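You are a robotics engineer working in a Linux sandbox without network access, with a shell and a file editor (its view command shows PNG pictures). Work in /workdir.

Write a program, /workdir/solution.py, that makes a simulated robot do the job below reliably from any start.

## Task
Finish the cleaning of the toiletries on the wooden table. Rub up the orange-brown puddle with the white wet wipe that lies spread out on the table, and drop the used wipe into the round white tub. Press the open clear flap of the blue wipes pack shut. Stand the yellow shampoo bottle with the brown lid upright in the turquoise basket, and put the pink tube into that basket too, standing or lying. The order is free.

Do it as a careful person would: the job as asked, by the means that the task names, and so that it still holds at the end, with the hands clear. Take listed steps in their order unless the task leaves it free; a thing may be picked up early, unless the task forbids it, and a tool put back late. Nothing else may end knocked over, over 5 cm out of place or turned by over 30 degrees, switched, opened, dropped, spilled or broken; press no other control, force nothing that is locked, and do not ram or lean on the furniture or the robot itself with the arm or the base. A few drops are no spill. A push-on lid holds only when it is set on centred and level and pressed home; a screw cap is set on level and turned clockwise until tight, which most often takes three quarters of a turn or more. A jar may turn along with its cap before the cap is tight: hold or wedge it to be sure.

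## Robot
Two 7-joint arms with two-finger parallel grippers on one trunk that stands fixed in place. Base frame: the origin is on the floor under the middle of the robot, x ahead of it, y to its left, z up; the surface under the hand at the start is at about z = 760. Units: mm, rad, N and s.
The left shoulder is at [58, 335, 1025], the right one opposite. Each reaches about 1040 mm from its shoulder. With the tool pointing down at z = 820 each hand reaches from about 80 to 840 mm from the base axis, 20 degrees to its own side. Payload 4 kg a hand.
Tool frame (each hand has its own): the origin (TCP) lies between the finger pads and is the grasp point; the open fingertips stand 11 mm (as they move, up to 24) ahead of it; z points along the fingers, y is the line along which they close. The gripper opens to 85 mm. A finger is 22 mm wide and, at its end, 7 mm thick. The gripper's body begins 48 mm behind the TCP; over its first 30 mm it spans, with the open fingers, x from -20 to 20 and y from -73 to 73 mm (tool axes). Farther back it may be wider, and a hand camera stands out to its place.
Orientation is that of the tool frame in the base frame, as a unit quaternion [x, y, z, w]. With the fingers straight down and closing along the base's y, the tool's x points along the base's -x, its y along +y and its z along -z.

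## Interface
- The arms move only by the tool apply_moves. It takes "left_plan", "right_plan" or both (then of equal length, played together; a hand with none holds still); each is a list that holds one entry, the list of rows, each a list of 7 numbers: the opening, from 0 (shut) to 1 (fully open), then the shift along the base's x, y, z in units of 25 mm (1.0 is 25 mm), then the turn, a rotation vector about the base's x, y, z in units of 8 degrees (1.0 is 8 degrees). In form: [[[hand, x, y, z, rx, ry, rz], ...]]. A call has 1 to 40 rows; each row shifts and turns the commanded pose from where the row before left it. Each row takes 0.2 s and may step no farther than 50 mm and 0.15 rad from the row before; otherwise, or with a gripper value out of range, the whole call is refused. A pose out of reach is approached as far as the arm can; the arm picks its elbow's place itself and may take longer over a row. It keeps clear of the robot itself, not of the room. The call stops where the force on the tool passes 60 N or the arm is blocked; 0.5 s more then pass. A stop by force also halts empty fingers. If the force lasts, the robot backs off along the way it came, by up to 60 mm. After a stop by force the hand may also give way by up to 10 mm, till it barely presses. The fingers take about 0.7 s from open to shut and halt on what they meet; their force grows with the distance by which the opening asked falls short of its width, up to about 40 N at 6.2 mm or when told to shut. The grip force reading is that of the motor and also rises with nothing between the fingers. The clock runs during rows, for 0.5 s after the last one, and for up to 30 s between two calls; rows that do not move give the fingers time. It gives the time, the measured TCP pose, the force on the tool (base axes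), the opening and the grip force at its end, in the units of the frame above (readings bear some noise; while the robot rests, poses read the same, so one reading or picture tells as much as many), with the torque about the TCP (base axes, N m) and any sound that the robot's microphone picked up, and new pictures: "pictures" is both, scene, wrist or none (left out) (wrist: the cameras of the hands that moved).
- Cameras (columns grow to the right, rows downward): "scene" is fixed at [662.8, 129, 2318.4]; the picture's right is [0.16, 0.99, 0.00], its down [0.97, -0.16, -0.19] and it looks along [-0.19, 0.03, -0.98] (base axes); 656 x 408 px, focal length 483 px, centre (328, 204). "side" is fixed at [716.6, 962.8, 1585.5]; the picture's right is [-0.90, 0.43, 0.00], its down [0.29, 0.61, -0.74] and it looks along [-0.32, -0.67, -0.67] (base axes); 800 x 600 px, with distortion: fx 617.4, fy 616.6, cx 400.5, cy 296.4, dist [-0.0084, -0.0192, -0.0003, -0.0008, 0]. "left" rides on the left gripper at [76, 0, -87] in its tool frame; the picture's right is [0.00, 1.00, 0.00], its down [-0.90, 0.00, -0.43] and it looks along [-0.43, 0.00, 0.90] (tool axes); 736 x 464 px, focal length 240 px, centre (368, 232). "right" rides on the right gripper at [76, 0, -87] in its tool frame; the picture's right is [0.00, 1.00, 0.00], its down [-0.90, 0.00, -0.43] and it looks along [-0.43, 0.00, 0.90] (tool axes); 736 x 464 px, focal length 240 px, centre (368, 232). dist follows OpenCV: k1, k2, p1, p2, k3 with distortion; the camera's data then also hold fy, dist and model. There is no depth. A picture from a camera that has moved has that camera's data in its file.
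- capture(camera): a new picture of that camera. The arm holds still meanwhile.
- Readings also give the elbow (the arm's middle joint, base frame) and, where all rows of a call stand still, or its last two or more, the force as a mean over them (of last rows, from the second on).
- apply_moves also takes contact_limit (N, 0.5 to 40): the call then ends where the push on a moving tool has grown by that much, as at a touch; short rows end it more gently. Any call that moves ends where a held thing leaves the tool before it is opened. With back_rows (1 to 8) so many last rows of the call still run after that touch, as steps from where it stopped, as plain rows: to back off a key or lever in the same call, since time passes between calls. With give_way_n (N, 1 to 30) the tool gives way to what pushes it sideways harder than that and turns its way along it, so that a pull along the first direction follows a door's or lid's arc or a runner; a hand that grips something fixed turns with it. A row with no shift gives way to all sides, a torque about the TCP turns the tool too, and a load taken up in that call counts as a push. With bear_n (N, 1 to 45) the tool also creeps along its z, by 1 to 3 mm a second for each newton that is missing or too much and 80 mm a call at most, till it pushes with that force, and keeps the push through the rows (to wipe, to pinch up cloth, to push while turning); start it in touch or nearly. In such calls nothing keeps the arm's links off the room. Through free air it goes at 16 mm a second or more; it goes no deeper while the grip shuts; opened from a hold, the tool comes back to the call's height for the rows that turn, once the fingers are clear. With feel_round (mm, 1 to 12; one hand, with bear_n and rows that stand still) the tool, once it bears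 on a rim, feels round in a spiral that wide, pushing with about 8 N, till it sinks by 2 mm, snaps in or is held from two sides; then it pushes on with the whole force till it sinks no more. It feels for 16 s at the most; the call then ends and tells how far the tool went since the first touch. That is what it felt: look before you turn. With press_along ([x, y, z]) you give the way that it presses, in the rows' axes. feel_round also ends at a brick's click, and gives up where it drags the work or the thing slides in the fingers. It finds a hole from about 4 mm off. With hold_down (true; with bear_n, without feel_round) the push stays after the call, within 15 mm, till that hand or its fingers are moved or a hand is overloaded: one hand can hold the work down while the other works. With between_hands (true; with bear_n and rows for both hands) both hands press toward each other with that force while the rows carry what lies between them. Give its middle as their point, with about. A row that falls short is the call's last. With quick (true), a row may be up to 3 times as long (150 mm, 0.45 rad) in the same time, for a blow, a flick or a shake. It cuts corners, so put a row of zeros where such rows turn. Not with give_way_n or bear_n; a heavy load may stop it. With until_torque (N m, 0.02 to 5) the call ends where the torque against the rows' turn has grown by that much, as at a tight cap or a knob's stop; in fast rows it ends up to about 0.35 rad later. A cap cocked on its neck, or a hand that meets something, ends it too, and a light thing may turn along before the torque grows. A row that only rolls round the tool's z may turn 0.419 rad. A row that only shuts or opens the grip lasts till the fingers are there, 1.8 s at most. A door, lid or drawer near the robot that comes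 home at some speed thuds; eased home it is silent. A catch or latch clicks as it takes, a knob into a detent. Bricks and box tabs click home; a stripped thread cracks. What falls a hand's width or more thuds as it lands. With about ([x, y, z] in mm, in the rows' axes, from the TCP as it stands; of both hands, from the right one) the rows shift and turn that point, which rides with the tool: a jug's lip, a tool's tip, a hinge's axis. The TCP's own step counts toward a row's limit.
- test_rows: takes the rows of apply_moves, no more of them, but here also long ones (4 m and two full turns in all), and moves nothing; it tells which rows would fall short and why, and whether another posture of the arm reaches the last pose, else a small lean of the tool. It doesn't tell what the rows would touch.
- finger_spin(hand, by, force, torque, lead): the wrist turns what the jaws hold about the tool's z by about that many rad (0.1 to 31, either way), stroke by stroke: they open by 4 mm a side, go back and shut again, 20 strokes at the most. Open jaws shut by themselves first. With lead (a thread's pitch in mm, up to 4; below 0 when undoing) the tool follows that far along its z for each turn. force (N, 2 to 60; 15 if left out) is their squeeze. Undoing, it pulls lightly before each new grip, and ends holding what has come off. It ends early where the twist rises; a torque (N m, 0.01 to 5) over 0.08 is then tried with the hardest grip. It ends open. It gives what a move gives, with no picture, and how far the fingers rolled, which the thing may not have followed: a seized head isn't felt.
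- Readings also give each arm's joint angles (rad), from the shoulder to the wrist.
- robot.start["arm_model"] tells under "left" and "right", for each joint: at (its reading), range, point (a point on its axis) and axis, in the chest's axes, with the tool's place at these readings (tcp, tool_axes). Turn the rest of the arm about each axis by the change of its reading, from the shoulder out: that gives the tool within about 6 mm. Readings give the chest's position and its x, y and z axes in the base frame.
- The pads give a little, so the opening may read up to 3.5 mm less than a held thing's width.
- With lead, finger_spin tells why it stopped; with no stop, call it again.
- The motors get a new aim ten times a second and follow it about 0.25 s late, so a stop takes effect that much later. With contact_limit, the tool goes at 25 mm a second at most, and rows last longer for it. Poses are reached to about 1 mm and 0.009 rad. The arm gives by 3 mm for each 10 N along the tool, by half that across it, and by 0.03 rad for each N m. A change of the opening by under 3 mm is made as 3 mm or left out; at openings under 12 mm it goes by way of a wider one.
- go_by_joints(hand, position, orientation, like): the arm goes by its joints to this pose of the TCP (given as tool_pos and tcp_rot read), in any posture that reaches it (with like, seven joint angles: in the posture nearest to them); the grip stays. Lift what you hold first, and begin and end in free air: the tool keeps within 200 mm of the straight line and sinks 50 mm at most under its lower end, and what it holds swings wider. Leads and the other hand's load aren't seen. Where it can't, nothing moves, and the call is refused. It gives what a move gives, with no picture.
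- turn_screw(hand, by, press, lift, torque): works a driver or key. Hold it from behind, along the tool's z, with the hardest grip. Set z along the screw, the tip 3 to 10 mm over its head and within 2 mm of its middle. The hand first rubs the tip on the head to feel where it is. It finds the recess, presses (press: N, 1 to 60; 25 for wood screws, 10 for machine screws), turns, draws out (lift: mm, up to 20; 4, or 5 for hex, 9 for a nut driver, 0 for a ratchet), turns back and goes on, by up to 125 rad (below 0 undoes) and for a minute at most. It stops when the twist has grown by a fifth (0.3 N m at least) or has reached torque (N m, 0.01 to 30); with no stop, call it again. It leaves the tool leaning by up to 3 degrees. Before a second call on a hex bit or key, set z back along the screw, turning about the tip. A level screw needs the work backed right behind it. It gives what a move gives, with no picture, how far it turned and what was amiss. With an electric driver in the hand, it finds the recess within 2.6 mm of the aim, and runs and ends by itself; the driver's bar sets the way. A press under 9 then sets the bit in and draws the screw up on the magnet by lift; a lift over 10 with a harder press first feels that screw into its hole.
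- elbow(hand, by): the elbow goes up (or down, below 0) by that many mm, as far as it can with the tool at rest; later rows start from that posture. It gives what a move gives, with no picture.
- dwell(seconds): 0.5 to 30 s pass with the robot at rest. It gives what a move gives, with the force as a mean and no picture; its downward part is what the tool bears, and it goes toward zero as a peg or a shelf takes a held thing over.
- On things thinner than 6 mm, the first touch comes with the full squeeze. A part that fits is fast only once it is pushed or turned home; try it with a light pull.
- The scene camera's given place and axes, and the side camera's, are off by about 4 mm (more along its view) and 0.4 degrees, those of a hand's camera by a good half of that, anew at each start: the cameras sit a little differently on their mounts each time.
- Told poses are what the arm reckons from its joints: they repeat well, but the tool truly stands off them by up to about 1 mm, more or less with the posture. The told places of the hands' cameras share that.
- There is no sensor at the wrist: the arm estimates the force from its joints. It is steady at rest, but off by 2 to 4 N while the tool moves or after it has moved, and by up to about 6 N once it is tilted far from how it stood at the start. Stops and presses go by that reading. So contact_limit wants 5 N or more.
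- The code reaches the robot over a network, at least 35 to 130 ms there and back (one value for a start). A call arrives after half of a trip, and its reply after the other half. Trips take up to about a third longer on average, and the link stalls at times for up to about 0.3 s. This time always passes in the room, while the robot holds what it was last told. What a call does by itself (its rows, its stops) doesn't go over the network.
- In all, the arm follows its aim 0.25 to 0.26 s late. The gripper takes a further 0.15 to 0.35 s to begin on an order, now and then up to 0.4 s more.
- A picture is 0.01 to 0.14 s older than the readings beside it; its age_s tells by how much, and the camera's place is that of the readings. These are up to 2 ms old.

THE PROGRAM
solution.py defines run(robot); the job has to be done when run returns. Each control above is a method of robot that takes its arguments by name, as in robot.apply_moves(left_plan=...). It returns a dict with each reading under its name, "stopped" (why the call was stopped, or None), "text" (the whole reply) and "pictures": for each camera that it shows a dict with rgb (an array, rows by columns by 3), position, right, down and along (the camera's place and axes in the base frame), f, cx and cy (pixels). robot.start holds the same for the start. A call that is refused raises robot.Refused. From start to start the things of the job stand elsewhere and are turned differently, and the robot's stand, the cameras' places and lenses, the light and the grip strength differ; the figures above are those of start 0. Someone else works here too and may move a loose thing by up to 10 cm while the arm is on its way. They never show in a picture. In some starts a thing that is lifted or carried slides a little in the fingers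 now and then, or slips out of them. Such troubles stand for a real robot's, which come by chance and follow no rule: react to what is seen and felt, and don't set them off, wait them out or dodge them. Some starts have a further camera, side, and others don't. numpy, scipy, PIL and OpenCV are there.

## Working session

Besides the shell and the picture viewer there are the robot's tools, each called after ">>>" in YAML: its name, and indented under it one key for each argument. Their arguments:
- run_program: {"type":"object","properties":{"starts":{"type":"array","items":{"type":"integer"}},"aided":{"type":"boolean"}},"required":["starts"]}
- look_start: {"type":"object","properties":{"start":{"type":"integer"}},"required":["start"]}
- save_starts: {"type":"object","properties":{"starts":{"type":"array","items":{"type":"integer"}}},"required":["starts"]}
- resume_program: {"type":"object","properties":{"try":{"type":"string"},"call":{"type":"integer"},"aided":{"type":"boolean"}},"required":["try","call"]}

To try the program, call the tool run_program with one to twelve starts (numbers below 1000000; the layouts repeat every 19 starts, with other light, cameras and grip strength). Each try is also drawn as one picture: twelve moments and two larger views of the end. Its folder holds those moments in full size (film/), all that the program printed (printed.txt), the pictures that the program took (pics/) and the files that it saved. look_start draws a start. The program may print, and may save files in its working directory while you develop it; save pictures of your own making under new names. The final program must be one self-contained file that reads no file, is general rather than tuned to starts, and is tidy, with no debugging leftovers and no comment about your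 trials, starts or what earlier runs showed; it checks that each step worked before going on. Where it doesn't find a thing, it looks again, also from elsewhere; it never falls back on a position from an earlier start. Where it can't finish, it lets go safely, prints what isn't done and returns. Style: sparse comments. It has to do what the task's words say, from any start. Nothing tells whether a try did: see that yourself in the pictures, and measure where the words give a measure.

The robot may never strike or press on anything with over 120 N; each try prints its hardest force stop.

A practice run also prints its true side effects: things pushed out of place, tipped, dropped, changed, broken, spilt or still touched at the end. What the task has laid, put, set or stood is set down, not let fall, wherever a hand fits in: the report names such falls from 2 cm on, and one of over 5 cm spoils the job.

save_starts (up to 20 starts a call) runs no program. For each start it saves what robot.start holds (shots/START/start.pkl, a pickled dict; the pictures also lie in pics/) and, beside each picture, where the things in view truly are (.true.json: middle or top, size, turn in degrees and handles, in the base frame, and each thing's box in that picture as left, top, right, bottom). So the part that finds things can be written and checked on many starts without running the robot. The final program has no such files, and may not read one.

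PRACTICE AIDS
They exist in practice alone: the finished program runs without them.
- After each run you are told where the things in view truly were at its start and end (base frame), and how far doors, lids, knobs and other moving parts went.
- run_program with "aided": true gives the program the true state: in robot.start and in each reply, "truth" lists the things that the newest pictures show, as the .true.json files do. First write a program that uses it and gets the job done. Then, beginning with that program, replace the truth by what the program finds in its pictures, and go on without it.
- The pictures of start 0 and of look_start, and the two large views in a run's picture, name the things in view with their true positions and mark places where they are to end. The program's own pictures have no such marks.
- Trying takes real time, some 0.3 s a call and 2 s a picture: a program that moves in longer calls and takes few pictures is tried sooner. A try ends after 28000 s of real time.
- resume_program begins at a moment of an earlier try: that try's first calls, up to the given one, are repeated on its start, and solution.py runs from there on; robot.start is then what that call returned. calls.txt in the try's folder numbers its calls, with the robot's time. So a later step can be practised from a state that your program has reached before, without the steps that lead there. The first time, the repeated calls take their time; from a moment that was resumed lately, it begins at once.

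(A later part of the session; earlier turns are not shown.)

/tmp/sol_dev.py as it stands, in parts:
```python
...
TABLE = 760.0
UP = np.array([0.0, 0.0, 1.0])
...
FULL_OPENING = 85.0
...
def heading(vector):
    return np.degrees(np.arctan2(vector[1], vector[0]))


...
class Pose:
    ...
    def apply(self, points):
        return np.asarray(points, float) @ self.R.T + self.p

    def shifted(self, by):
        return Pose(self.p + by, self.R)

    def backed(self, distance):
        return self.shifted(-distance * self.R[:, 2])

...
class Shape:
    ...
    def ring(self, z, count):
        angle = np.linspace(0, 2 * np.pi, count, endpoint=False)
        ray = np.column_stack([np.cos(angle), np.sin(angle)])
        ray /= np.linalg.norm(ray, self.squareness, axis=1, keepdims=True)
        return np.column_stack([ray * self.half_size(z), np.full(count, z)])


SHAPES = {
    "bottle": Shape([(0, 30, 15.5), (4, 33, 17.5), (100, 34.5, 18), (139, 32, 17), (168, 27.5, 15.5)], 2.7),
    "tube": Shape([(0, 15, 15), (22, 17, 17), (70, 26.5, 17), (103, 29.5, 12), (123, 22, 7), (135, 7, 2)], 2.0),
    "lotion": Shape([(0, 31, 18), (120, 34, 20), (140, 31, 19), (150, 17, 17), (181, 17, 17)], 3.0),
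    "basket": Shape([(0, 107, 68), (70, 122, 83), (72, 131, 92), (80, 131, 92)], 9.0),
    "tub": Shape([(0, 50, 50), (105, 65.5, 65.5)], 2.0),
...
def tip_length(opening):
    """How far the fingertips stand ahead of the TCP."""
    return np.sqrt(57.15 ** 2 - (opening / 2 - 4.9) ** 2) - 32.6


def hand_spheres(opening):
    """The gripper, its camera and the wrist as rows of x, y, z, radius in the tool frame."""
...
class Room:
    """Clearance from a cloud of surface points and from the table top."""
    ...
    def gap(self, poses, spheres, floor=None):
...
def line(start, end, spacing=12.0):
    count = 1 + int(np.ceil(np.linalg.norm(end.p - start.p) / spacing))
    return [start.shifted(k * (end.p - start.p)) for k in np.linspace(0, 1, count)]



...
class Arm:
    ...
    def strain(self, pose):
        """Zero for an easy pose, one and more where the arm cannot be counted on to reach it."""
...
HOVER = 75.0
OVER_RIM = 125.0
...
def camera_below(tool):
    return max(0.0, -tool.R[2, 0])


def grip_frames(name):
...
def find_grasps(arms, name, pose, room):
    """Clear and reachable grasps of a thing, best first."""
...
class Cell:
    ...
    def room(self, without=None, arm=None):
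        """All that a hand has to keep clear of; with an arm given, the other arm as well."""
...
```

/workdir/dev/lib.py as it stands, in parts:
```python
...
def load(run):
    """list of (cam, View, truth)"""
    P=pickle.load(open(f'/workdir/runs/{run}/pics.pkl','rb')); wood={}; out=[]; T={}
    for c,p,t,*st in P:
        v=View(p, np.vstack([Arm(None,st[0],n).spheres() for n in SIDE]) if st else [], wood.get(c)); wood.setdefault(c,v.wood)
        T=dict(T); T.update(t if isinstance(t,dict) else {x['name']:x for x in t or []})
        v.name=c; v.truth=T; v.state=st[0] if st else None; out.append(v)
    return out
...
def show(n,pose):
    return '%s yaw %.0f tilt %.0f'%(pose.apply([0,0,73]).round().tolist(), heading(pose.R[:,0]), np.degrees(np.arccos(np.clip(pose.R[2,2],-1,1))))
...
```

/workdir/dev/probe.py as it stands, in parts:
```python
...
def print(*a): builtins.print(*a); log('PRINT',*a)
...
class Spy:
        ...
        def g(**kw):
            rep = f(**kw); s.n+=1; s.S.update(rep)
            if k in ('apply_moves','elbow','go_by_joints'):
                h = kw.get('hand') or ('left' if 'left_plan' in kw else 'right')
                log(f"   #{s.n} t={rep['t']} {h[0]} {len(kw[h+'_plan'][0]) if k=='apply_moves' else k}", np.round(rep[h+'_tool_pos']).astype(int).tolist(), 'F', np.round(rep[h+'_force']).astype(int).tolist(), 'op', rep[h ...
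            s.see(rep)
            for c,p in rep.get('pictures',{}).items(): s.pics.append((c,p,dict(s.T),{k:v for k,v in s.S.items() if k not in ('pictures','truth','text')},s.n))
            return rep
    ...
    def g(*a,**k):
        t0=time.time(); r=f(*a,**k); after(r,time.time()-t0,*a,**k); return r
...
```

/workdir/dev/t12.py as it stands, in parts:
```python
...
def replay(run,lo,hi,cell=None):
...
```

```bash
cd /workdir && cat src/f_steps.py; cat dev/build.sh dev/probe.py dev/inject_drop.py dev/lib.py dev/t12.py
```

```text
# ---------------------------------------------------------------- tube and bottle

def is_in_basket(cell, name):
    if name not in cell.things:
        return False
    pose = cell.things[name]
    return cell.in_basket(pose.apply(SHAPES[name].middle)) and (name == "tube" or pose.R[2, 2] > 0.98)


def seen_hold(grasp, views):
    """How the thing lies in the fingers now, as the tool's pose in its frame."""
    name, tool = grasp.name, grasp.arm.pose
    if not grasp.arm.holds(4):
        raise Trouble(f"the {name} has slipped out")
    expected = tool @ grasp.held.inverse()
    closing = tool.R[:, 1]
    sinking = closing[2] * closing - UP
    fits = []
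    for turns, axes in (([0], np.zeros((0, 3))), (range(-90, 91, 15), closing[None])):
        guesses = [Pose(tool.p + spin(closing, turn) @ (expected.p - tool.p) + slide * sinking, spin(closing, turn) @ expected.R)
                   for slide in (0, 12, 24, 36, 48) for turn in turns]
        guess = max(guesses, key=lambda pose: support(name, pose, views)[0])
        fits.append(fit(name, fit(name, guess, views, tool.R.T, axes, tool.p), views, tool.R.T, axes, tool.p, reach=3))
    slid, swung = (support(name, pose, views)[0] for pose in fits)
    pose = fits[int(swung > 1.12 * slid and angle_between(fits[1].R, expected.R) > 5)]
    if trust(name, pose, views) < TRUSTED:
        return grasp.held
    return pose.shifted(closing * (closing @ (expected.p - pose.p))).inverse() @ tool


def pick_up(cell, name):
    cell.need(name, "basket")
    grasp = plan_transfer(cell.arms, name, cell.things[name], basket_spots(cell.things["basket"], name), cell.room(name))
    if grasp is None:
        raise Trouble(f"no way to take hold of the {name}")
    arm = grasp.arm
    arm.asked = grasp.opening
    cell.travel(arm, (cell.things[name] @ grasp.approach).backed(HOVER))
    arm.lift_elbow()
    if not cell.stayed(name, cell.look(), 12):
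        raise Trouble(f"the {name} has been moved")
    tool = cell.things[name] @ grasp.approach
    arm.go(tool.backed(HOVER - 15), tool, step=20)
    arm.grip(0)
    if abs(arm.reading("opening") - grasp.width) > 10:
        raise Trouble(f"the fingers missed the {name}")
    cell.grasp = grasp
    arm.go(tool.shifted(45 * UP), step=15)
    planned, grasp.held = grasp.held, seen_hold(grasp, cell.look())
    if np.linalg.norm(planned.p - grasp.held.p) > 18 and cell.things[name].R[2, 2] > 0.98:
        set_down(cell, standing(*arm.pose.apply(grasp.held.inverse().p)[:2], heading((arm.pose @ grasp.held.inverse()).R[:, 0])))
        raise Trouble(f"the {name} slid in the fingers")


def carry(cell, spots):
    """Take the held thing to above the best of the spots, and return that place."""
    grasp = cell.grasp
    arm, name = grasp.arm, grasp.name
    place = find_place(grasp, spots, cell.room(name, arm), arm.pose)[1]
    if place is None:
        raise Trouble(f"no place to set the {name} down")
    body = np.vstack([SHAPES[name].outline, SHAPES[name].ring(0, 28) - 20 * UP])
    cell.travel(arm, (place @ grasp.held).shifted(OVER_RIM * UP), as_spheres(grasp.held.inverse().apply(body)), name, 30)
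    arm.lift_elbow()
    return place


def set_down(cell, place):
    """Lower the held thing till it stands, let go and back away; False if something is in the way."""
    grasp = cell.grasp
    arm, tool = grasp.arm, place @ grasp.held
    if arm.touch_down(tool, 30) and arm.pose.p[2] > tool.p[2] + 45:
        arm.go(arm.pose.at_height(tool.p[2] + OVER_RIM), step=15)
        return False
    arm.grip(min(grasp.opening, grasp.width + 20))
    cell.grasp = None
    arm.move(arm.pose.backed(HOVER), step=15)
    return True


def put_in_basket(cell, name):
    pick_up(cell, name)
    grasp = cell.grasp
    for _ in range(6):
        place = carry(cell, basket_spots(cell.things["basket"], name))
        views = cell.look()
        before, grasp.held = grasp.held, seen_hold(grasp, views)
        steady = np.linalg.norm(before.p - grasp.held.p) < 10 and angle_between(before.R, grasp.held.R) < 4
        if cell.stayed("basket", views, 8) and steady and set_down(cell, place):
            return
    raise Trouble(f"the {name} could not be set down")


def put_aside(cell):
    """Stand the held thing on a free part of the table, or else on whatever is under it."""
    arm = cell.grasp.arm
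    spots = table_cells(*(cell.extent + [70, -70]), 50).reshape(-1, 3)
    spots = [(spot, np.linalg.norm(spot[:2] - arm.pose.p[:2]) / 300) for spot in spots if cell.is_bare(spot)]
    try:
        if set_down(cell, carry(cell, spots)):
            return
    except (Trouble, cell.robot.Refused):
        pass
    arm.touch_down(arm.pose.at_height(TABLE + 20), 0)


# ---------------------------------------------------------------- the flap

def shut_flap(cell):
    cell.need("pack")

    def fingertips_at(across, height):
        return cell.things["pack"].apply(HINGE + [0, across, height + tip_length(0)])

    sweep = [(-60, 35), (-10, 35), (10, 35), (30, 28), (45, 15), (50, 10)]
    yaw = heading(cell.things["pack"].R[:, 0])
    arm, R = best_stance(cell.arms, [fingertips_at(*at) for at in sweep], (yaw, yaw + 180), cell.room("pack"), 0, 110)
    arm.asked = FULL_OPENING
    cell.travel(arm, Pose(fingertips_at(-30, 110), R))
    if not cell.stayed("pack", cell.look(), 8):
        raise Trouble("the pack has been moved")
    arm.grip(0)
    arm.go(Pose(fingertips_at(-60, 90), R), Pose(fingertips_at(*sweep[0]), R), step=20)
    arm.clicked = False
    arm.go(*(Pose(fingertips_at(*at), R) for at in sweep[1:]), step=10)
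    arm.move(Pose(fingertips_at(50, -12), R), step=3, contact_limit=6)
    for _ in range(10):
        if arm.clicked or arm.reading("force")[2] > 46:
            break
        arm.move(arm.pose.shifted(-2 * UP))
    cell.flap_shut = arm.clicked
    arm.move(Pose(fingertips_at(50, 110), R), step=25)
    if not cell.flap_shut:
        raise Trouble("the flap did not click")


# ---------------------------------------------------------------- puddle and wipe

PINCH_OPENING = 60.0
HANGING_WIPE = grid((-45, 46), (-30, 31), (30, 111), 15).reshape(-1, 3)
LANE = 15.0


def spread(points):
    """The middle of a patch of the table and the heading of its long side."""
    (x, y), sides, angle = cv2.minAreaRect(points[:, :2].astype(np.float32))
    return np.array([x, y, TABLE]), angle + 90 * (sides[1] > sides[0])


def pinch_wipe(cell):
    if cell.wipe is None:
        raise Trouble("the wipe was not found")
    middle, yaw = spread(cell.wipe)
    touch = middle + tip_length(PINCH_OPENING) * UP
    stops = [cell.things["tub"].p + 120 * UP] + ([] if cell.clean else [spread(cell.puddle)[0] + 25 * UP])
    arms = [arm for arm in cell.arms if all(arm.reaches(point) for point in stops)]
    azimuths = range(0, 360, 15) if cell.wiper else (yaw - 90, yaw + 90)
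    arm, R = best_stance(arms, [touch], azimuths, cell.room(), PINCH_OPENING, 130)
    arm.asked = PINCH_OPENING
    cell.travel(arm, Pose(touch + 110 * UP, R))
    arm.lift_elbow()
    wipe = find_wipe(cell.look(), cell.around(middle, 220), cell.bodies(), cell.wiper is not None)
    if wipe is None or np.linalg.norm(spread(wipe)[0] - middle) > 20:
        raise Trouble("the wipe has been moved")
    arm.go(Pose(touch + 25 * UP, R), step=25)
    if not arm.touch_down(Pose(touch, R), 10):
        raise Trouble("the fingers did not meet the table")
    cell.wiper, cell.wipe_trail = arm, [middle, *stops]
    rows = arm.still(3)
    arm.asked = 0.0
    arm.play(rows + arm.still(4), bear_n=8)
    arm.go(Pose(touch + 130 * UP, R), step=20)


def check_wipe(cell):
    if not cell.wiper.holds():
        raise Trouble("the wipe is not in the fingers")


def zigzag(patch, yaw):
    """The turning points of strokes that cover a patch lane by lane."""
    frame = standing(*patch[:, :2].mean(0), yaw)
    along, across, _ = frame.inverse().apply(patch).T
    points = []
    for k, lane in enumerate(np.linspace(across.min(), across.max(), 2 + int(np.ptp(across) / LANE))):
        ends = along[abs(across - lane) < LANE]
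        points += [[end, lane, tip_length(0)] for end in (ends.min() - 5, ends.max() + 5)[::(-1) ** k]]
    return frame.apply(points)


def rub(cell, yaw):
    """Press the wipe on the table and work it to and fro over the whole puddle."""
    arm, room, hand = cell.wiper, cell.room(), hand_spheres(0)
    points = zigzag(cell.puddle, yaw)
    middle = points.mean(0)
    R = best_stance([arm], (points + middle) / 2, range(0, 360, 15), room, 0, 130, Room.FAR)[1]
    strokes = []
    for point in points:
        drawn_in = [Pose(middle + share * (point - middle), R) for share in np.linspace(1, 0.5, 6)]
        strokes.append(next((pose for pose in drawn_in if room.gap([pose], hand) > 10), drawn_in[-1]))
    cell.travel(arm, strokes[0].shifted(125 * UP), as_spheres(HANGING_WIPE))
    arm.go(strokes[0].shifted(22 * UP), step=20)
    check_wipe(cell)
    if not arm.touch_down(strokes[0].shifted(2 * UP), 10):
        raise Trouble("the wipe did not meet the table")
    stopped = arm.play(arm.still(2) + arm.rows(arm.path(strokes[1:], 15, start=strokes[0])), bear_n=8)["stopped"]
    arm.go(Pose(arm.pose.p, R).at_height(TABLE + 150), step=20)
    check_wipe(cell)
    cell.passes += not stopped


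def is_stained(cell):
    """Step back with the wipe and see whether anything is left of the puddle."""
    arm, middle = cell.wiper, spread(cell.puddle)[0]
    azimuth = twist(arm.pose.R)
    cell.travel(arm, tool_pose(middle + spin(UP, azimuth) @ [-130, 0, 190], azimuth, 20), as_spheres(HANGING_WIPE))
    cells = table_cells(*cell.around(middle, 150), 3)
    stain = stain_map(cell.look(), cells, cell.bodies() + [arm.pose.p + HANGING_WIPE * [1.2, 1.8, -1]])
    close = cKDTree(cell.puddle).query(cells)[0] < 25
    return (ndimage.binary_opening(stain > 0.04) & close).any()


def bin_wipe(cell):
    arm = cell.wiper
    for _ in range(4):
        inside = cell.things["tub"].p + 100 * UP
        R = best_stance([arm], [inside], range(0, 360, 15), cell.room(), 45, 130)[1]
        cell.travel(arm, Pose(inside + 130 * UP, R), as_spheres(HANGING_WIPE), step=30)
        if cell.stayed("tub", cell.look(), 8):
            break
    check_wipe(cell)
    inside = cell.things["tub"].p + 100 * UP
    arm.go(Pose(inside + 120 * UP, R), Pose(inside, R), step=12)
    arm.grip(45)
    arm.play(arm.still(3))
    cell.binned = True
    arm.go(Pose(inside + 130 * UP, R), step=20)


def clean_up(cell):
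    cell.need("tub")
    if cell.puddle is None:
        raise Trouble("the puddle was not found")
    pinch_wipe(cell)
    check_wipe(cell)
    for _ in range(0 if cell.clean else 7):
        rub(cell, spread(cell.puddle)[1] + 60 * cell.passes)
        if cell.passes >= 3 and not is_stained(cell):
            cell.clean = True
            break
    bin_wipe(cell)


# ---------------------------------------------------------------- the job

STEPS = (  # what is amiss, how to tell that it is done, how to do it
    ("the pink tube is not in the basket", partial(is_in_basket, name="tube"), partial(put_in_basket, name="tube")),
    ("the shampoo does not stand in the basket", partial(is_in_basket, name="bottle"), partial(put_in_basket, name="bottle")),
    ("the flap is not shut", lambda cell: cell.flap_shut, shut_flap),
    ("the wipe is not in the tub", lambda cell: cell.binned and cell.wipe is None, clean_up),
)
ATTEMPTS = 6


def let_go(cell):
    if cell.grasp and cell.grasp.arm.holds(4):
        put_aside(cell)
    cell.grasp = None
    for arm in cell.arms:
        if arm.asked == 0 or arm.pose.p[2] < 1000:
            arm.grip(max(arm.asked, arm.reading("opening") + 20))
            arm.move(arm.pose.backed(HOVER), step=20)


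def run(robot):
    cell = Cell(robot)
    attempts = dict.fromkeys(STEPS, 0)
    thorough = False
    while True:
        cell.survey(thorough)
        undone = [step for step in STEPS if not step[1](cell)]
        step = next((step for step in undone if attempts[step] < ATTEMPTS), None)
        if step is None:
            break
        attempts[step] += 1
        thorough = False
        try:
            step[2](cell)
        except (Trouble, robot.Refused) as trouble:
            print(f"Looking again: {trouble}.")
            let_go(cell)
            thorough = True
    for step in undone:
        print(f"Not done: {step[0]}.")
    if not cell.clean:
        print("Not done: the puddle is not rubbed up.")
#!/bin/bash
# usage: build.sh            -> final;  build.sh 0,1,2 [extra.py] -> dev with these steps
cd /workdir
cat src/*.py > solution.py
if [ -n "$1" ]; then cat dev/probe.py >> solution.py; echo "_ONLY=($1,)" >> solution.py; [ -n "$2" ] && cat $2 >> solution.py; fi
python -m py_compile solution.py && wc -l solution.py


# ---- DEV ----
import time, pickle, traceback
_log=open('log.txt','w')
import builtins
def log(*a): builtins.print(*a, file=_log, flush=True)
def print(*a): builtins.print(*a); log('PRINT',*a)
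_TRUE = dict(bottle='shampoo bottle', tube='face wash tube', basket='plastic basket', tub='waste tub', pack='wipes pack', wipe='wet wipe')
class Spy:
    def __init__(s, robot):
        s.r = robot; s.start = robot.start; s.Refused = robot.Refused; s.T = {}; s.n=0; s.see(robot.start); s.pics=[]; s.S=dict(robot.start)
    def see(s, rep):
        for t in rep.get('truth', []):
            n = t['name']; o = s.T.get(n); s.T[n] = t
            if o and n in list(_TRUE.values())+['wipes pack flap'] and (np.linalg.norm(np.subtract(o['centre'], t['centre'])) > 1.5 or abs(o.get('yaw',0)-t.get('yaw',0))>1 or o.get('tilt')!=t.get('tilt')):
                log('      TRUE', n, o['centre'], '->', t['centre'], t.get('yaw'), t.get('tilt'), t.get('now',''))
    def __getattr__(s, k):
        f = getattr(s.r, k)
        def g(**kw):
            rep = f(**kw); s.n+=1; s.S.update(rep)
            if k in ('apply_moves','elbow','go_by_joints'):
                h = kw.get('hand') or ('left' if 'left_plan' in kw else 'right')
                log(f"   #{s.n} t={rep['t']} {h[0]} {len(kw[h+'_plan'][0]) if k=='apply_moves' else k}", np.round(rep[h+'_tool_pos']).astype(int).tolist(), 'F', np.round(rep[h+'_force']).astype(int).tolist(), 'op', rep[h+'_opening'], 'q', np.round(rep[h+'_joint angles'],1).tolist(), rep['stopped'] or '', [l for l in rep['text'].split('\n') if 'heard' in l] or '')
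            s.see(rep)
            for c,p in rep.get('pictures',{}).items(): s.pics.append((c,p,dict(s.T),{k:v for k,v in s.S.items() if k not in ('pictures','truth','text')},s.n))
            return rep
        return g
_spy=None
def _truth(n):
    t=_spy.T.get(_TRUE.get(n))
    return (t['centre'],t.get('yaw'),t.get('tilt')) if t else ''
def _show(n,pose):
    mid={'bottle':73,'tube':73}.get(n,0)
    return '%s yaw %.0f tilt %.0f'%(pose.apply([0,0,mid]).round().tolist(), heading(pose.R[:,0]), np.degrees(np.arccos(np.clip(pose.R[2,2],-1,1))))
def _wrap(name, after):
    f=globals()[name]
    def g(*a,**k):
        t0=time.time(); r=f(*a,**k); after(r,time.time()-t0,*a,**k); return r
    globals()[name]=g
_wrap('locate', lambda r,dt,n,*a,**k: log('  SEE',n,_show(n,r[0]) if r[0] is not None else None,'q%.2f'%r[1],'| true',_truth(n),'pic',len(_spy.pics)))
_wrap('seen_hold', lambda r,dt,g,v: (lambda n: log('  HOLD',n,'held',g.held.p.round(),'->',r.p.round(),'rot %.1f'%angle_between(r.R,g.held.R),_show(n,g.arm.pose@r.inverse()),'q%.2f'%trust(n,g.arm.pose@r.inverse(),v),'| true',_truth(n),'pic',len(_spy.pics)))(g.name))
_wrap('plan_transfer', lambda g,dt,arms,n,pose,*a: log('PLAN',n,*((g.arm.name,'cost %.2f h %.0f w %.0f az %.0f tilt %.0f cam %.2f'%(g.cost,g.held.p[2],g.width,twist((pose@g.approach).R),np.degrees(np.arccos(-(pose@g.approach).R[2,2])),(pose@g.approach).R[2,0])) if g else ('NONE',)),'dt %.1f'%dt))
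_wrap('find_wipe', lambda r,dt,*a: log('  WIPE',None if r is None else (r.mean(0).round(),len(r)*9),_truth('wipe')))
_wrap('find_puddle', lambda r,dt,*a: log('  PUDDLE',None if r is None else (r.mean(0).round(),len(r)*9)))
_wrap('is_stained', lambda r,dt,*a: log('  STAIN',r,'pic',len(_spy.pics)))
_run=run
def run(robot):
    global _spy, STEPS
    _spy=Spy(robot); STEPS=tuple(STEPS[i] for i in _ONLY)
    try: _run(_spy)
    finally: pickle.dump(_spy.pics, open('pics.pkl','wb'))

# ---- DEV: drop the held thing once, somewhere on its way ----
_carry=carry; _dropped=set(); _rng=np.random.default_rng()
def carry(cell, spots):
    g=cell.grasp
    if g.name in _DROP and g.name not in _dropped:
        _dropped.add(g.name); arm=g.arm
        b=cell.things['basket'].p; here=arm.pose
        k=int(abs(robot_seed(cell)))%3
        if g.name=='bottle' and k==0:
            _carry(cell,spots); log('INJECT drop over basket')
            R=spin(arm.pose.R[:,1],20)@arm.pose.R; arm.move(Pose(arm.pose.p-25*UP,R))
        else:
            sp=[(s,np.linalg.norm(s[:2]-(here.p[:2]*.6+b[:2]*.4))/100) for s in table_cells(*(cell.extent+[150,-200]),40).reshape(-1,3) if cell.is_bare(s) and np.linalg.norm(s-b)>220]
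            _carry(cell,sp); log('INJECT drop over table')
            R=spin(arm.pose.R[:,1],25*(-1)**k)@arm.pose.R; arm.move(Pose(arm.pose.p-70*UP,R))
        arm.grip(80); arm.play(arm.still(5)); arm.move(arm.pose.shifted(90*UP)); arm.grip(0)
        raise Trouble('injected drop')
    return _carry(cell,spots)
def robot_seed(cell): return cell.robot.start['left_tool_pos'][0]*10
_DROP=('bottle','tube')
import sys,pickle,glob,time; sys.path[:0]=['/workdir/dev']
import os
_src=''.join(open(f'/workdir/src/{n}').read() for n in sorted(os.listdir('/workdir/src')) if n.endswith('.py'))
open('/tmp/sol_dev.py','w').write(_src); sys.path.insert(0,'/tmp')
from sol_dev import *
from mont import mont
TRUE = dict(bottle='shampoo bottle', tube='face wash tube', basket='plastic basket', tub='waste tub', pack='wipes pack', wipe='wet wipe')
def load(run):
    """list of (cam, View, truth)"""
    P=pickle.load(open(f'/workdir/runs/{run}/pics.pkl','rb')); wood={}; out=[]; T={}
    for c,p,t,*st in P:
        v=View(p, np.vstack([Arm(None,st[0],n).spheres() for n in SIDE]) if st else [], wood.get(c)); wood.setdefault(c,v.wood)
        T=dict(T); T.update(t if isinstance(t,dict) else {x['name']:x for x in t or []})
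        v.name=c; v.truth=T; v.state=st[0] if st else None; out.append(v)
    return out
def bgr(v,g=1.25): return np.clip(v.rgb[:,:,::-1]*255*g,0,255).astype(np.uint8).copy()
PAL=dict(wood=(40,70,100),pale=(170,170,170),white=(255,255,255),brown=(20,20,130),yellow=(0,255,255),pink=(200,100,255),turquoise=(255,255,0),blue=(255,60,0))
def classes(v):
    im=np.zeros(v.rgb.shape,np.uint8); im[:]=(0,110,0)
    for k,c in PAL.items():
        if k in COLOURS: im[v.colour(k)>.5]=c
    im[v.hidden]//=3
    return im
def truepose(T,n):
    t=T[TRUE[n]]; z=t.get('foot_top_z',[760])[0]-(10.5 if n=='tube' else 0)
    return standing(*t['centre'][:2], t.get('yaw',0), z)
def err(n,pose,T):
    t=truepose(T,n); d=pose.p-t.p; y=(heading(pose.R[:,0])-heading(t.R[:,0])+90)%180-90
    return '%5.1f %5.1f %4.0f%s'%(d[0],d[1],0 if n=='tub' else y,'' if pose.R[2,2]>.9 else ' LYING')
def draw(im,v,pts,c=(0,255,0)):
    if v.depth(pts).min()>5: cv2.polylines(im,[np.int32(v.silhouette(pts)*16)],True,c,1,cv2.LINE_AA,4)
def survey_of(r):
    V=load(r); V=[v for i,v in enumerate(V) if v.name in('left','right') or (v.name=='scene' and i<3)]
    ext=find_table(V)
    for v in V: v.mark_table(ext)
    return V,ext
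def top(v,xs,ys,step=2,z=760,img=None):
    c=grid(xs,ys,(z,z+.01),step)[::-1,::-1,0]; m=v.project(c).astype(np.float32)
    return cv2.remap(bgr(v) if img is None else img.astype(np.float32),m[...,0],m[...,1],cv2.INTER_LINEAR)
def loadp(run, lo=0, hi=None):
    P=pickle.load(open(f'/workdir/runs/{run}/pics.pkl','rb')); wood={}; out=[]
    for i,(c,p,T,st,*n) in enumerate(P[:hi]):
        if i<lo and c in wood: out.append(None); continue
        v=View(p,np.vstack([Arm(None,st,a).spheres() for a in SIDE]),wood.get(c)); wood.setdefault(c,v.wood)
        v.truth=T if isinstance(T,dict) else {x['name']:x for x in T or []}; v.name=c; v.state=st; out.append(v)
    return out
def tp(v,n):
    t=v.truth[TRUE[n]]; return standing(*t['centre'][:2],t['yaw'],t['centre'][2]-73)
def show(n,pose):
    return '%s yaw %.0f tilt %.0f'%(pose.apply([0,0,73]).round().tolist(), heading(pose.R[:,0]), np.degrees(np.arccos(np.clip(pose.R[2,2],-1,1))))
def prep(V):
    T=V[-1].truth; w=T[TRUE['wipe']]['centre']; 
    ext=find_table(V)
    for v in V: v.mark_table(ext); v.mark_basket(truepose(T,'basket') if 'foot_top_z' not in T[TRUE['basket']] else standing(*T[TRUE['basket']]['centre'][:2],T[TRUE['basket']]['yaw']))
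    return ext
from lib import *
import resource, types
def rss(): return resource.getrusage(resource.RUSAGE_SELF).ru_maxrss//1024
class Fake:
    Refused=KeyError
    def __init__(s,run,lo,hi):
        s.P=pickle.load(open(f'/workdir/runs/{run}/pics.pkl','rb'))[lo:hi]; s.start=dict(s.P[0][3],pictures={c:0 for c,*_ in s.P[:4] if c in('scene','side') or True}); s.k=0
def replay(run,lo,hi,cell=None):
    f=Fake(run,lo,hi); cell=cell or Cell(f); P=list(f.P); allv=[]
    def look(*cams):
        out=[]
        for _ in cams or f.start['pictures']:
            c,p,T,st,n=P.pop(0); cell.state.update(st); cell.T=T
            cell.robot=types.SimpleNamespace(capture=lambda camera:{'pictures':{camera:p}})
            out+=Cell.look(cell,c)
        allv.extend(out); return out
    cell.look=look; cell.withdraw=lambda a:None
    for a in cell.arms: a.move=lambda *a,**k:None
    cell.survey(hi-lo>7); return cell,allv
if __name__=='__main__':
    print(rss()); t=time.time(); cell,V=replay('013_start57',36,42); print(rss(),time.time()-t)
    pk=cell.things['pack']; c=pk.inverse().apply(cell.clutter); c=c[(abs(c[:,0])<200)&(abs(c[:,1])<200)]; print(len(c),c.min(0),c.max(0))
```

```bash
cd /workdir && for s in 77 79 80; do echo == $s; grep -n -E "PLAN|INJECT|PRINT|SEE tube" runs/015_start$s/log.txt | head -20; done
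```

```text
== 77
11:  SEE tube [848.0, 222.0, 833.0] yaw 97 tilt 0 q0.83 | true ([854.0, 222.0, 833.0], -82.0, 180) pic 6
15:PLAN tube left cost 0.81 h 96 w 26 az -63 tilt 60 cam 0.87 dt 2.2
17:  SEE tube [853.0, 221.0, 833.0] yaw 92 tilt 0 q0.84 | true ([854.0, 222.0, 833.0], -82.0, 180) pic 10
27:INJECT drop over table
35:PRINT Looking again: injected drop.
55:  SEE tube [776.0, 170.0, 777.0] yaw 106 tilt 93 q0.90 | true ([778.0, 169.0, 775.0], 108.0, 85) pic 24
59:PLAN tube NONE dt 0.1
60:PRINT Looking again: no way to take hold of the tube.
73:  SEE tube [777.0, 170.0, 777.0] yaw 106 tilt 93 q0.89 | true ([778.0, 169.0, 775.0], 108.0, 85) pic 34
77:PLAN tube NONE dt 0.1
78:PRINT Looking again: no way to take hold of the tube.
91:  SEE tube [776.0, 170.0, 777.0] yaw 107 tilt 93 q0.90 | true ([778.0, 169.0, 775.0], 108.0, 85) pic 44
95:PLAN tube NONE dt 0.1
96:PRINT Looking again: no way to take hold of the tube.
109:  SEE tube [775.0, 170.0, 777.0] yaw 107 tilt 93 q0.90 | true ([778.0, 169.0, 775.0], 108.0, 85) pic 54
113:PLAN tube NONE dt 0.1
114:PRINT Looking again: no way to take hold of the tube.
127:  SEE tube [776.0, 170.0, 777.0] yaw 106 tilt 93 q0.90 | true ([778.0, 169.0, 775.0], 108.0, 85) pic 64
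131:PLAN tube NONE dt 0.0
132:PRINT Looking again: no way to take hold of the tube.
== 79
11:  SEE tube [856.0, 170.0, 833.0] yaw 95 tilt 0 q0.62 | true ([854.0, 172.0, 833.0], -82.0, 180) pic 6
15:PLAN tube left cost 0.93 h 96 w 26 az -65 tilt 60 cam 0.87 dt 4.9
17:  SEE tube [856.0, 167.0, 833.0] yaw 97 tilt 0 q0.75 | true ([854.0, 172.0, 833.0], -82.0, 180) pic 10
26:INJECT drop over table
34:PRINT Looking again: injected drop.
52:  SEE tube [689.0, 13.0, 777.0] yaw -169 tilt 93 q0.63 | true ([688.0, 16.0, 775.0], -170.0, 85) pic 24
56:PLAN tube NONE dt 0.4
57:PRINT Looking again: no way to take hold of the tube.
70:  SEE tube [688.0, 13.0, 777.0] yaw -169 tilt 93 q0.63 | true ([688.0, 16.0, 775.0], -170.0, 85) pic 34
74:PLAN tube NONE dt 0.4
75:PRINT Looking again: no way to take hold of the tube.
88:  SEE tube [689.0, 13.0, 777.0] yaw -169 tilt 93 q0.63 | true ([688.0, 16.0, 775.0], -170.0, 85) pic 44
92:PLAN tube NONE dt 0.4
93:PRINT Looking again: no way to take hold of the tube.
106:  SEE tube [688.0, 13.0, 777.0] yaw -169 tilt 93 q0.63 | true ([688.0, 16.0, 775.0], -170.0, 85) pic 54
110:PLAN tube NONE dt 0.5
111:PRINT Looking again: no way to take hold of the tube.
124:  SEE tube [688.0, 13.0, 777.0] yaw -169 tilt 93 q0.62 | true ([688.0, 16.0, 775.0], -170.0, 85) pic 64
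128:PLAN tube NONE dt 0.5
129:PRINT Looking again: no way to take hold of the tube.
== 80
11:  SEE tube [853.0, 168.0, 833.0] yaw 89 tilt 0 q0.70 | true ([854.0, 172.0, 833.0], -82.0, 180) pic 6
15:PLAN tube left cost 1.09 h 96 w 26 az -63 tilt 53 cam 0.79 dt 4.0
17:  SEE tube [856.0, 169.0, 833.0] yaw 95 tilt 0 q0.88 | true ([854.0, 172.0, 833.0], -82.0, 180) pic 10
29:INJECT drop over table
37:PRINT Looking again: injected drop.
55:  SEE tube [650.0, 150.0, 777.0] yaw -135 tilt 93 q0.53 | true ([650.0, 150.0, 775.0], -135.0, 85) pic 24
59:PLAN tube NONE dt 1.0
60:PRINT Looking again: no way to take hold of the tube.
73:  SEE tube [650.0, 151.0, 777.0] yaw -136 tilt 93 q0.54 | true ([650.0, 150.0, 775.0], -135.0, 85) pic 34
77:PLAN tube NONE dt 0.4
78:PRINT Looking again: no way to take hold of the tube.
91:  SEE tube [650.0, 151.0, 777.0] yaw -136 tilt 93 q0.53 | true ([650.0, 150.0, 775.0], -135.0, 85) pic 44
95:PLAN tube NONE dt 0.6
96:PRINT Looking again: no way to take hold of the tube.
109:  SEE tube [650.0, 151.0, 777.0] yaw -136 tilt 93 q0.54 | true ([650.0, 150.0, 775.0], -135.0, 85) pic 54
113:PLAN tube NONE dt 0.7
114:PRINT Looking again: no way to take hold of the tube.
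127:  SEE tube [650.0, 151.0, 777.0] yaw -136 tilt 93 q0.53 | true ([650.0, 150.0, 775.0], -135.0, 85) pic 64
131:PLAN tube NONE dt 0.5
132:PRINT Looking again: no way to take hold of the tube.
```

```bash
cd /workdir && cat > dev/t20.py <<'E'
from t12 import *
import collections
def why(cell,name):
    pose=cell.things[name]; room=cell.room(name); arms=cell.arms
    shape=SHAPES[name]; itself=Room([pose.apply(shape.skin)]); C=collections.Counter()
    for approach, held, cost in grip_frames(name):
        tool = pose @ approach
        if tool.R[2, 2] > -0.33 or abs(tool.R[2, 1]) > 0.6: C['ori']+=1; continue
        if max(camera_below(tool), camera_below(held)) > 0.65: C['cam']+=1; continue
        width = np.ptp(shape.ring(held.p[2], 28) @ held.R[:, 1])
        raised = max(0.0, TABLE + 2 + tip_length(width) * -tool.R[2, 2] + 11 * abs(tool.R[2, 0]) - tool.p[2])
        tool, approach, held = tool.shifted(raised * UP), *(p.shifted(raised * pose.R[2]) for p in (approach, held))
        strains = [max(arm.strain(p) for p in (tool.backed(HOVER), tool, tool.shifted(OVER_RIM * UP))) for arm in arms]
        if min(strains) >= 1: C['strain']+=1; continue
        way_in = line(tool.backed(HOVER), tool)
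        near = shape.skin[abs(shape.skin[:, 2] - approach.p[2]) < 25]
        opening = min(FULL_OPENING, np.ptp(near @ approach.R[:, 1]) + 22)
        hand = hand_spheres(opening)
        if itself.gap(way_in, hand)<3: C['self']+=1; continue
        if room.gap(way_in, hand)<4: C['room']+=1; continue
        if room.gap([tool], hand_spheres(width), TABLE) <= 0.5: C['table']+=1; continue
        C['ok']+=1
    print(C)
if __name__=='__main__':
  for s in (77,79,80):
    cell,V=replay(f'015_start{s}',14,24)
    print(s,{k:show(k,p) for k,p in cell.things.items()})
    why(cell,'tube')
    G=find_grasps(cell.arms,'tube',cell.things['tube'],cell.room('tube'))
    print(len(G), collections.Counter(g.arm.name for g in G))
    print('basket',cell.things['basket'].p.round(),heading(cell.things['basket'].R[:,0]))
E
cd dev && python t20.py
```

```text
77 {'basket': '[596.0, 353.0, 833.0] yaw 89 tilt 0', 'pack': '[424.0, -250.0, 833.0] yaw 10 tilt 0', 'tub': '[289.0, 427.0, 833.0] yaw 7 tilt 0', 'bottle': '[518.0, 107.0, 833.0] yaw -0 tilt 0', 'tube': '[776.0, 170.0, 777.0] yaw 106 tilt 93', 'lotion': '[847.0, 140.0, 833.0] yaw 94 tilt 0'}
Counter({'ori': 1548, 'cam': 123, 'strain': 93})
0 Counter()
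basket [596. 353. 760.] 89.40893682718833
79 {'basket': '[626.0, 187.0, 833.0] yaw 63 tilt 0', 'pack': '[428.0, -303.0, 833.0] yaw 10 tilt 0', 'tub': '[481.0, 481.0, 833.0] yaw 1 tilt 0', 'bottle': '[704.0, -227.0, 833.0] yaw -8 tilt 0', 'tube': '[688.0, 13.0, 777.0] yaw -169 tilt 93', 'lotion': '[853.0, 86.0, 833.0] yaw 94 tilt 0'}
Counter({'ori': 1548, 'cam': 123, 'room': 84, 'strain': 6, 'self': 3})
0 Counter()
basket [626. 187. 760.] 62.71595704323553
80 {'basket': '[649.0, 353.0, 833.0] yaw 43 tilt 0', 'pack': '[428.0, -304.0, 833.0] yaw 10 tilt 0', 'tub': '[285.0, 511.0, 833.0] yaw -9 tilt 0', 'bottle': '[586.0, -10.0, 833.0] yaw -179 tilt 0', 'tube': '[650.0, 150.0, 777.0] yaw -136 tilt 93', 'lotion': '[854.0, 88.0, 833.0] yaw 96 tilt 0'}
Counter({'ori': 1548, 'cam': 123, 'room': 85, 'table': 5, 'self': 3})
0 Counter()
basket [649. 353. 760.] 43.392391281192864
```

```bash
cd /workdir && sed -n 27,58p runs/015_start77/log.txt | cut -c1-200; echo ...; grep -n -B12 -A3 "did not reach" runs/015_start77/log.txt | cut -c1-200 | head -70
```

```text
INJECT drop over table
   #27 t=45.3 l 4 [705, 143, 913] F [1, 2, -5] op 29.7 q [0.6, 1.0, 0.2, 0.9, -2.7, -1.3, 1.5]  
      TRUE face wash tube [704.0, 143.0, 960.0] -> [699.0, 134.0, 892.0] 49.0 155 
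   #28 t=46.9 l 1 [706, 144, 911] F [1, 2, -5] op 80.3 q [0.6, 1.0, 0.2, 0.9, -2.7, -1.3, 1.5]  ['heard: thud']
      TRUE face wash tube [699.0, 134.0, 892.0] -> [778.0, 169.0, 775.0] 108.0 85 
   #29 t=48.4 l 5 [706, 144, 911] F [1, 2, -5] op 80.3 q [0.6, 1.0, 0.2, 0.9, -2.7, -1.3, 1.5]  
   #30 t=49.6 l 3 [706, 144, 1001] F [1, 2, -4] op 80.3 q [0.6, 0.9, 0.2, 0.7, -2.7, -1.5, 1.6]  
   #31 t=51.2 l 1 [706, 144, 1002] F [2, 3, -4] op 0.0 q [0.6, 0.9, 0.2, 0.7, -2.7, -1.5, 1.6]  
PRINT Looking again: injected drop.
   #32 t=52.4 l 1 [706, 144, 1002] F [2, 3, -3] op 20.0 q [0.6, 0.9, 0.2, 0.7, -2.7, -1.5, 1.6]  
   #33 t=54.1 l 40 [704, 143, 1004] F [1, 1, -2] op 20.0 q [0.6, 1.2, 0.5, 0.0, -3.0, -2.0, 1.5]  
   #34 t=54.9 l 9 [703, 143, 1004] F [1, 0, -3] op 20.0 q [0.5, 1.2, 0.5, 0.0, -3.0, -2.0, 1.5]  
   #35 t=55.7 l 40 [703, 143, 1004] F [1, 1, -3] op 20.0 q [0.5, 1.2, 0.5, 0.0, -3.0, -2.0, 1.5]  
   #36 t=56.5 l 11 [703, 143, 1004] F [1, 1, -3] op 20.0 q [0.5, 1.2, 0.5, 0.0, -3.0, -2.0, 1.5]  
   #37 t=66.7 l go_by_joints [480, 330, 1090] F [-1, 3, -3] op 20.0 q [0.1, -0.1, 0.5, 2.2, -1.0, 0.7, 1.6]  
   #38 t=68.3 l 1 [480, 330, 1091] F [-1, 4, -1] op 85.1 q [0.1, -0.1, 0.5, 2.2, -1.0, 0.7, 1.6]  
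   #43 t=71.0 l 5 [410, 331, 1110] F [0, 3, -2] op 85.1 q [-0.2, -0.1, -0.1, 1.8, -0.1, 1.2, 0.4]  
   #45 t=73.9 l 7 [560, 130, 1109] F [0, 2, -4] op 85.1 q [0.3, 0.2, -0.3, 1.6, 0.5, 0.9, -0.8]  
   #47 t=77.7 l 9 [600, 398, 1111] F [0, 4, -1] op 85.1 q [-1.0, 0.7, -1.1, 1.2, 0.0, 1.3, 1.1]  
   #49 t=80.3 l 5 [479, 331, 1090] F [-3, 2, -3] op 85.1 q [-2.0, 0.4, -1.8, 2.1, -0.5, 0.5, 1.1]  
   #50 t=82.2 r 5 [410, -330, 1110] F [1, 2, -2] op 85.1 q [-0.2, -0.1, -0.1, 1.8, -0.1, 1.2, 0.4]  
   #52 t=85.2 r 7 [560, -131, 1110] F [0, 3, -2] op 85.1 q [0.3, 0.2, -0.3, 1.6, 0.5, 0.9, -0.8]  
   #54 t=89.0 r 9 [601, -398, 1110] F [0, 0, -1] op 85.1 q [-1.0, 0.7, -1.1, 1.2, 0.1, 1.3, 1.1]  
   #56 t=91.6 r 5 [480, -331, 1090] F [0, 1, -3] op 85.1 q [-2.0, 0.4, -1.8, 2.1, -0.4, 0.5, 1.1]  
  SEE basket [596.0, 353.0, 760.0] yaw 89 tilt 0 q0.85 | true ([598.0, 352.0, 800.0], 89.0, 0) pic 24
  SEE pack [424.0, -250.0, 760.0] yaw -170 tilt 0 q0.97 | true ([427.0, -254.0, 778.0], -170.0, 0) pic 24
  SEE tub [288.0, 427.0, 760.0] yaw -6 tilt 0 q0.89 | true ([292.0, 428.0, 813.0], 172.0, 0) pic 24
  SEE bottle [517.0, 107.0, 833.0] yaw 180 tilt 0 q0.91 | true ([521.0, 105.0, 833.0], -2.0, 0) pic 24
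  SEE tube [776.0, 170.0, 777.0] yaw 106 tilt 93 q0.90 | true ([778.0, 169.0, 775.0], 108.0, 85) pic 24
  SEE lotion [847.0, 140.0, 760.0] yaw 94 tilt 0 q0.53 | true  pic 24
  WIPE (array([366., -18., 760.]), 16605) ([371.0, -25.0, 761.0], None, None)
  PUDDLE (array([398., 153., 760.]), 3870)
...
193-   #193 t=357.4 r 5 [484, 110, 876] F [-1, 3, -2] op 58.3 q [-1.7, -0.8, -2.6, 1.7, -2.0, -0.5, 1.0]  
194-   #194 t=359.8 r 1 [484, 110, 876] F [0, 3, 0] op 36.1 q [-1.7, -0.8, -2.6, 1.7, -2.0, -0.5, 0.9]  
195-      TRUE shampoo bottle [492.0, 108.0, 833.0] -> [492.0, 109.0, 834.0] -1.0 1 
196-   #195 t=361.0 r 3 [483, 110, 920] F [0, 4, -7] op 36.1 q [-1.7, -0.7, -2.7, 1.7, -2.1, -0.6, 1.1]  
197-      TRUE shampoo bottle [492.0, 109.0, 834.0] -> [490.0, 109.0, 877.0] -2.0 1 
198-  HOLD bottle held [ -6.   0. 115.] -> [ -5.   0. 115.] rot 0.0 [487.0, 110.0, 878.0] yaw -2 tilt 0 q0.77 | true ([491.0, 108.0, 877.0], -2.0, 1) pic 100
199-   #200 t=365.9 r 15 [547, 228, 1004] F [-2, 2, -1] op 36.1 q [-2.2, -0.6, -3.1, 1.6, -2.2, -0.1, 2.1]  
200-      TRUE shampoo bottle [491.0, 108.0, 877.0] -> [554.0, 232.0, 962.0] 42.0 2 
201-   #201 t=367.0 r 5 [548, 232, 1003] F [-3, 2, -2] op 36.1 q [-2.2, -0.6, -3.1, 1.6, -2.3, -0.1, 2.2]  
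202-      TRUE shampoo bottle [554.0, 232.0, 962.0] -> [555.0, 236.0, 961.0] 43.0 1 
203-   #202 t=368.7 r 5 [552, 241, 1004] F [-1, 1, -5] op 36.1 q [-2.3, -0.6, -3.1, 1.5, -2.8, -0.1, 2.8]  
204-      TRUE shampoo bottle [555.0, 236.0, 961.0] -> [559.0, 244.0, 962.0] 45.0 2 
205:PRINT Looking again: the right arm did not reach its goal.
206-   #203 t=371.1 r 7 [516, 185, 1000] F [0, 2, -5] op 36.1 q [-1.6, -0.8, -2.3, 1.4, -2.9, -0.5, 2.0]  
207-      TRUE shampoo bottle [559.0, 244.0, 962.0] -> [524.0, 185.0, 958.0] 6.0 1 
208-   #204 t=372.9 r 1 [511, 176, 1001] F [0, 2, -4] op 36.1 q [-1.7, -0.8, -2.5, 1.4, -2.6, -0.7, 1.7]  
--
239-  SEE bottle [515.0, 175.0, 833.0] yaw -1 tilt 0 q0.88 | true ([518.0, 174.0, 833.0], 0.0, 0) pic 114
240-   #237 t=445.3 r 5 [510, 175, 876] F [0, 3, -2] op 58.3 q [-1.7, -0.9, -2.7, 1.5, -2.2, -0.6, 1.2]  
241-   #238 t=446.7 r 1 [510, 175, 876] F [0, 2, -2] op 35.6 q [-1.7, -0.9, -2.7, 1.5, -2.2, -0.6, 1.2]  
242-   #239 t=447.9 r 3 [510, 176, 920] F [-2, 2, -6] op 35.6 q [-1.8, -0.9, -2.7, 1.4, -2.3, -0.7, 1.3]  
243-      TRUE shampoo bottle [518.0, 174.0, 834.0] -> [518.0, 175.0, 878.0] 0.0 1 
244-  HOLD bottle held [ -6.   0. 115.] -> [ -4.   0. 115.] rot 0.0 [514.0, 176.0, 878.0] yaw -1 tilt 0 q0.75 | true ([518.0, 176.0, 878.0], 0.0, 1) pic 118
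245-   #244 t=454.6 r 18 [572, 311, 1093] F [-1, 1, -2] op 35.6 q [-2.2, -0.7, -3.1, 1.1, -3.0, -0.4, 3.0]  
246-      TRUE shampoo bottle [518.0, 176.0, 878.0] -> [580.0, 316.0, 1051.0] 46.0 1 
247-   #245 t=455.6 r 4 [574, 317, 1081] F [1, 1, -2] op 35.6 q [-2.2, -0.7, -3.1, 1.1, -3.0, -0.4, 3.0]  
248-      TRUE shampoo bottle [580.0, 316.0, 1051.0] -> [581.0, 321.0, 1040.0] 47.0 2 
249-   #246 t=456.4 r 3 [574, 322, 1074] F [0, 0, -2] op 35.6 q [-2.2, -0.7, -3.1, 1.1, -3.0, -0.4, 3.0]  
250-      TRUE shampoo bottle [581.0, 321.0, 1040.0] -> [582.0, 326.0, 1032.0] 48.0 2 
251:PRINT Looking again: the right arm did not reach its goal.
252-   #247 t=466.2 r 40 [573, 322, 912] F [-1, 3, -3] op 35.6 q [-2.2, -0.9, -3.0, 1.3, -2.8, -0.0, 2.7]  
253-      TRUE shampoo bottle [582.0, 326.0, 1032.0] -> [581.0, 326.0, 870.0] 48.0 2 
254-   #248 t=469.2 r 34 [574, 322, 879] F [0, 2, -2] op 35.6 q [-2.1, -1.0, -2.9, 1.3, -2.5, 0.1, 2.4] stopped in row 12 (right hand): the force on the tool changed by as much as was asked; the comma
```

```bash
cd /workdir && grep -h "go_by_joints" runs/014_start*/log.txt | sed 's/.* \([lr]\) go_by_joints.*q \(\[[^]]*\]\).*/\1 \2/' | sort | uniq -c | sort -rn | head -40; python - <<'E'
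import pickle
d=pickle.load(open('/workdir/shots/0/start.pkl','rb'))
for k in ('left','right'): print(k,d['arm_model'][k])
E
```

```text
     15 l [0.1, -0.1, 0.5, 2.2, -1.0, 0.7, 1.6]
     11 l [0.0, -0.1, 0.5, 2.2, -1.0, 0.8, 1.6]
     10 r [0.1, -0.1, 0.5, 2.2, -1.0, 0.7, 1.6]
      6 r [0.0, -0.1, 0.5, 2.2, -1.0, 0.8, 1.6]
      3 l [0.2, -0.1, 0.6, 2.2, -1.0, 0.7, 1.6]
      3 l [0.1, -0.1, 0.6, 2.2, -1.0, 0.7, 1.6]
      3 l [0.1, -0.1, 0.5, 2.2, -1.0, 0.8, 1.6]
      2 r [0.5, -0.2, 0.9, 2.2, -0.9, 0.7, 1.5]
      2 r [0.1, -0.1, 0.6, 2.2, -1.0, 0.7, 1.6]
      2 l [0.0, -0.1, 0.5, 2.2, -1.0, 0.7, 1.6]
      1 r [0.1, -0.1, 0.5, 2.2, -1.0, 0.8, 1.6]
      1 r [0.0, -0.1, 0.5, 2.2, -1.0, 0.7, 1.6]
      1 l [0.3, -0.1, 0.7, 2.2, -1.0, 0.7, 1.6]
left {'at': [-0.33964, 0.15621, -0.75712, 1.44915, 0.10716, 1.57813, 2.73109], 'range': [[-3.05433, 3.05433], [-2.19911, 2.19911], [-3.05433, 3.05433], [0.03491, 2.53073], [-3.05433, 3.05433], [-2.04204, 2.04204], [-3.05433, 3.05433]], 'point': [[60.0, 330.0, -128.4], [58.2, 335.1, 0.0], [86.9, 352.0, 207.8], [115.3, 357.1, 416.3], [303.8, 268.0, 418.6], [400.9, 225.6, 419.4], [400.9, 225.4, 252.0]], 'axis': [[0.0, 0.0, -1.0], [-0.3331, 0.9429, 0.0], [0.1466, 0.0518, 0.9878], [0.3977, 0.9113, -0.1068], [0.9168, -0.3992, 0.0077], [0.3992, 0.9169, 0.0001], [0.0004, -0.0001, -1.0]], 'slides': [False, False, False, False, False, False, False], 'tcp': [400.9, 225.4, 109.9], 'tool_axes': [[-1.0, 0.0002, -0.0004], [0.0002, 1.0, -0.0001], [0.0004, -0.0001, -1.0]]}
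right {'at': [0.35779, 0.39916, -0.35151, 1.16989, 0.13456, 1.59349, 2.46022], 'range': [[-3.05433, 3.05433], [-2.19911, 2.19911], [-3.05433, 3.05433], [0.03491, 2.53073], [-3.05433, 3.05433], [-2.04204, 2.04204], [-3.05433, 3.05433]], 'point': [[60.0, -330.0, -128.4], [61.9, -335.0, 0.0], [140.7, -312.4, 193.8], [213.3, -278.8, 388.5], [371.2, -142.8, 394.3], [453.4, -76.1, 396.8], [453.5, -75.9, 229.4]], 'axis': [[0.0, 0.0, 1.0], [-0.3503, 0.9366, 0.0], [-0.364, -0.1361, -0.9214], [-0.626, 0.7682, 0.1338], [-0.777, -0.629, -0.0237], [-0.6292, 0.7772, -0.0004], [-0.001, -0.0003, 1.0]], 'slides': [False, False, False, False, False, False, False], 'tcp': [453.7, -75.8, 87.3], 'tool_axes': [[-1.0, 0.0009, -0.001], [0.0009, 1.0, 0.0003], [0.001, 0.0003, -1.0]]}
```

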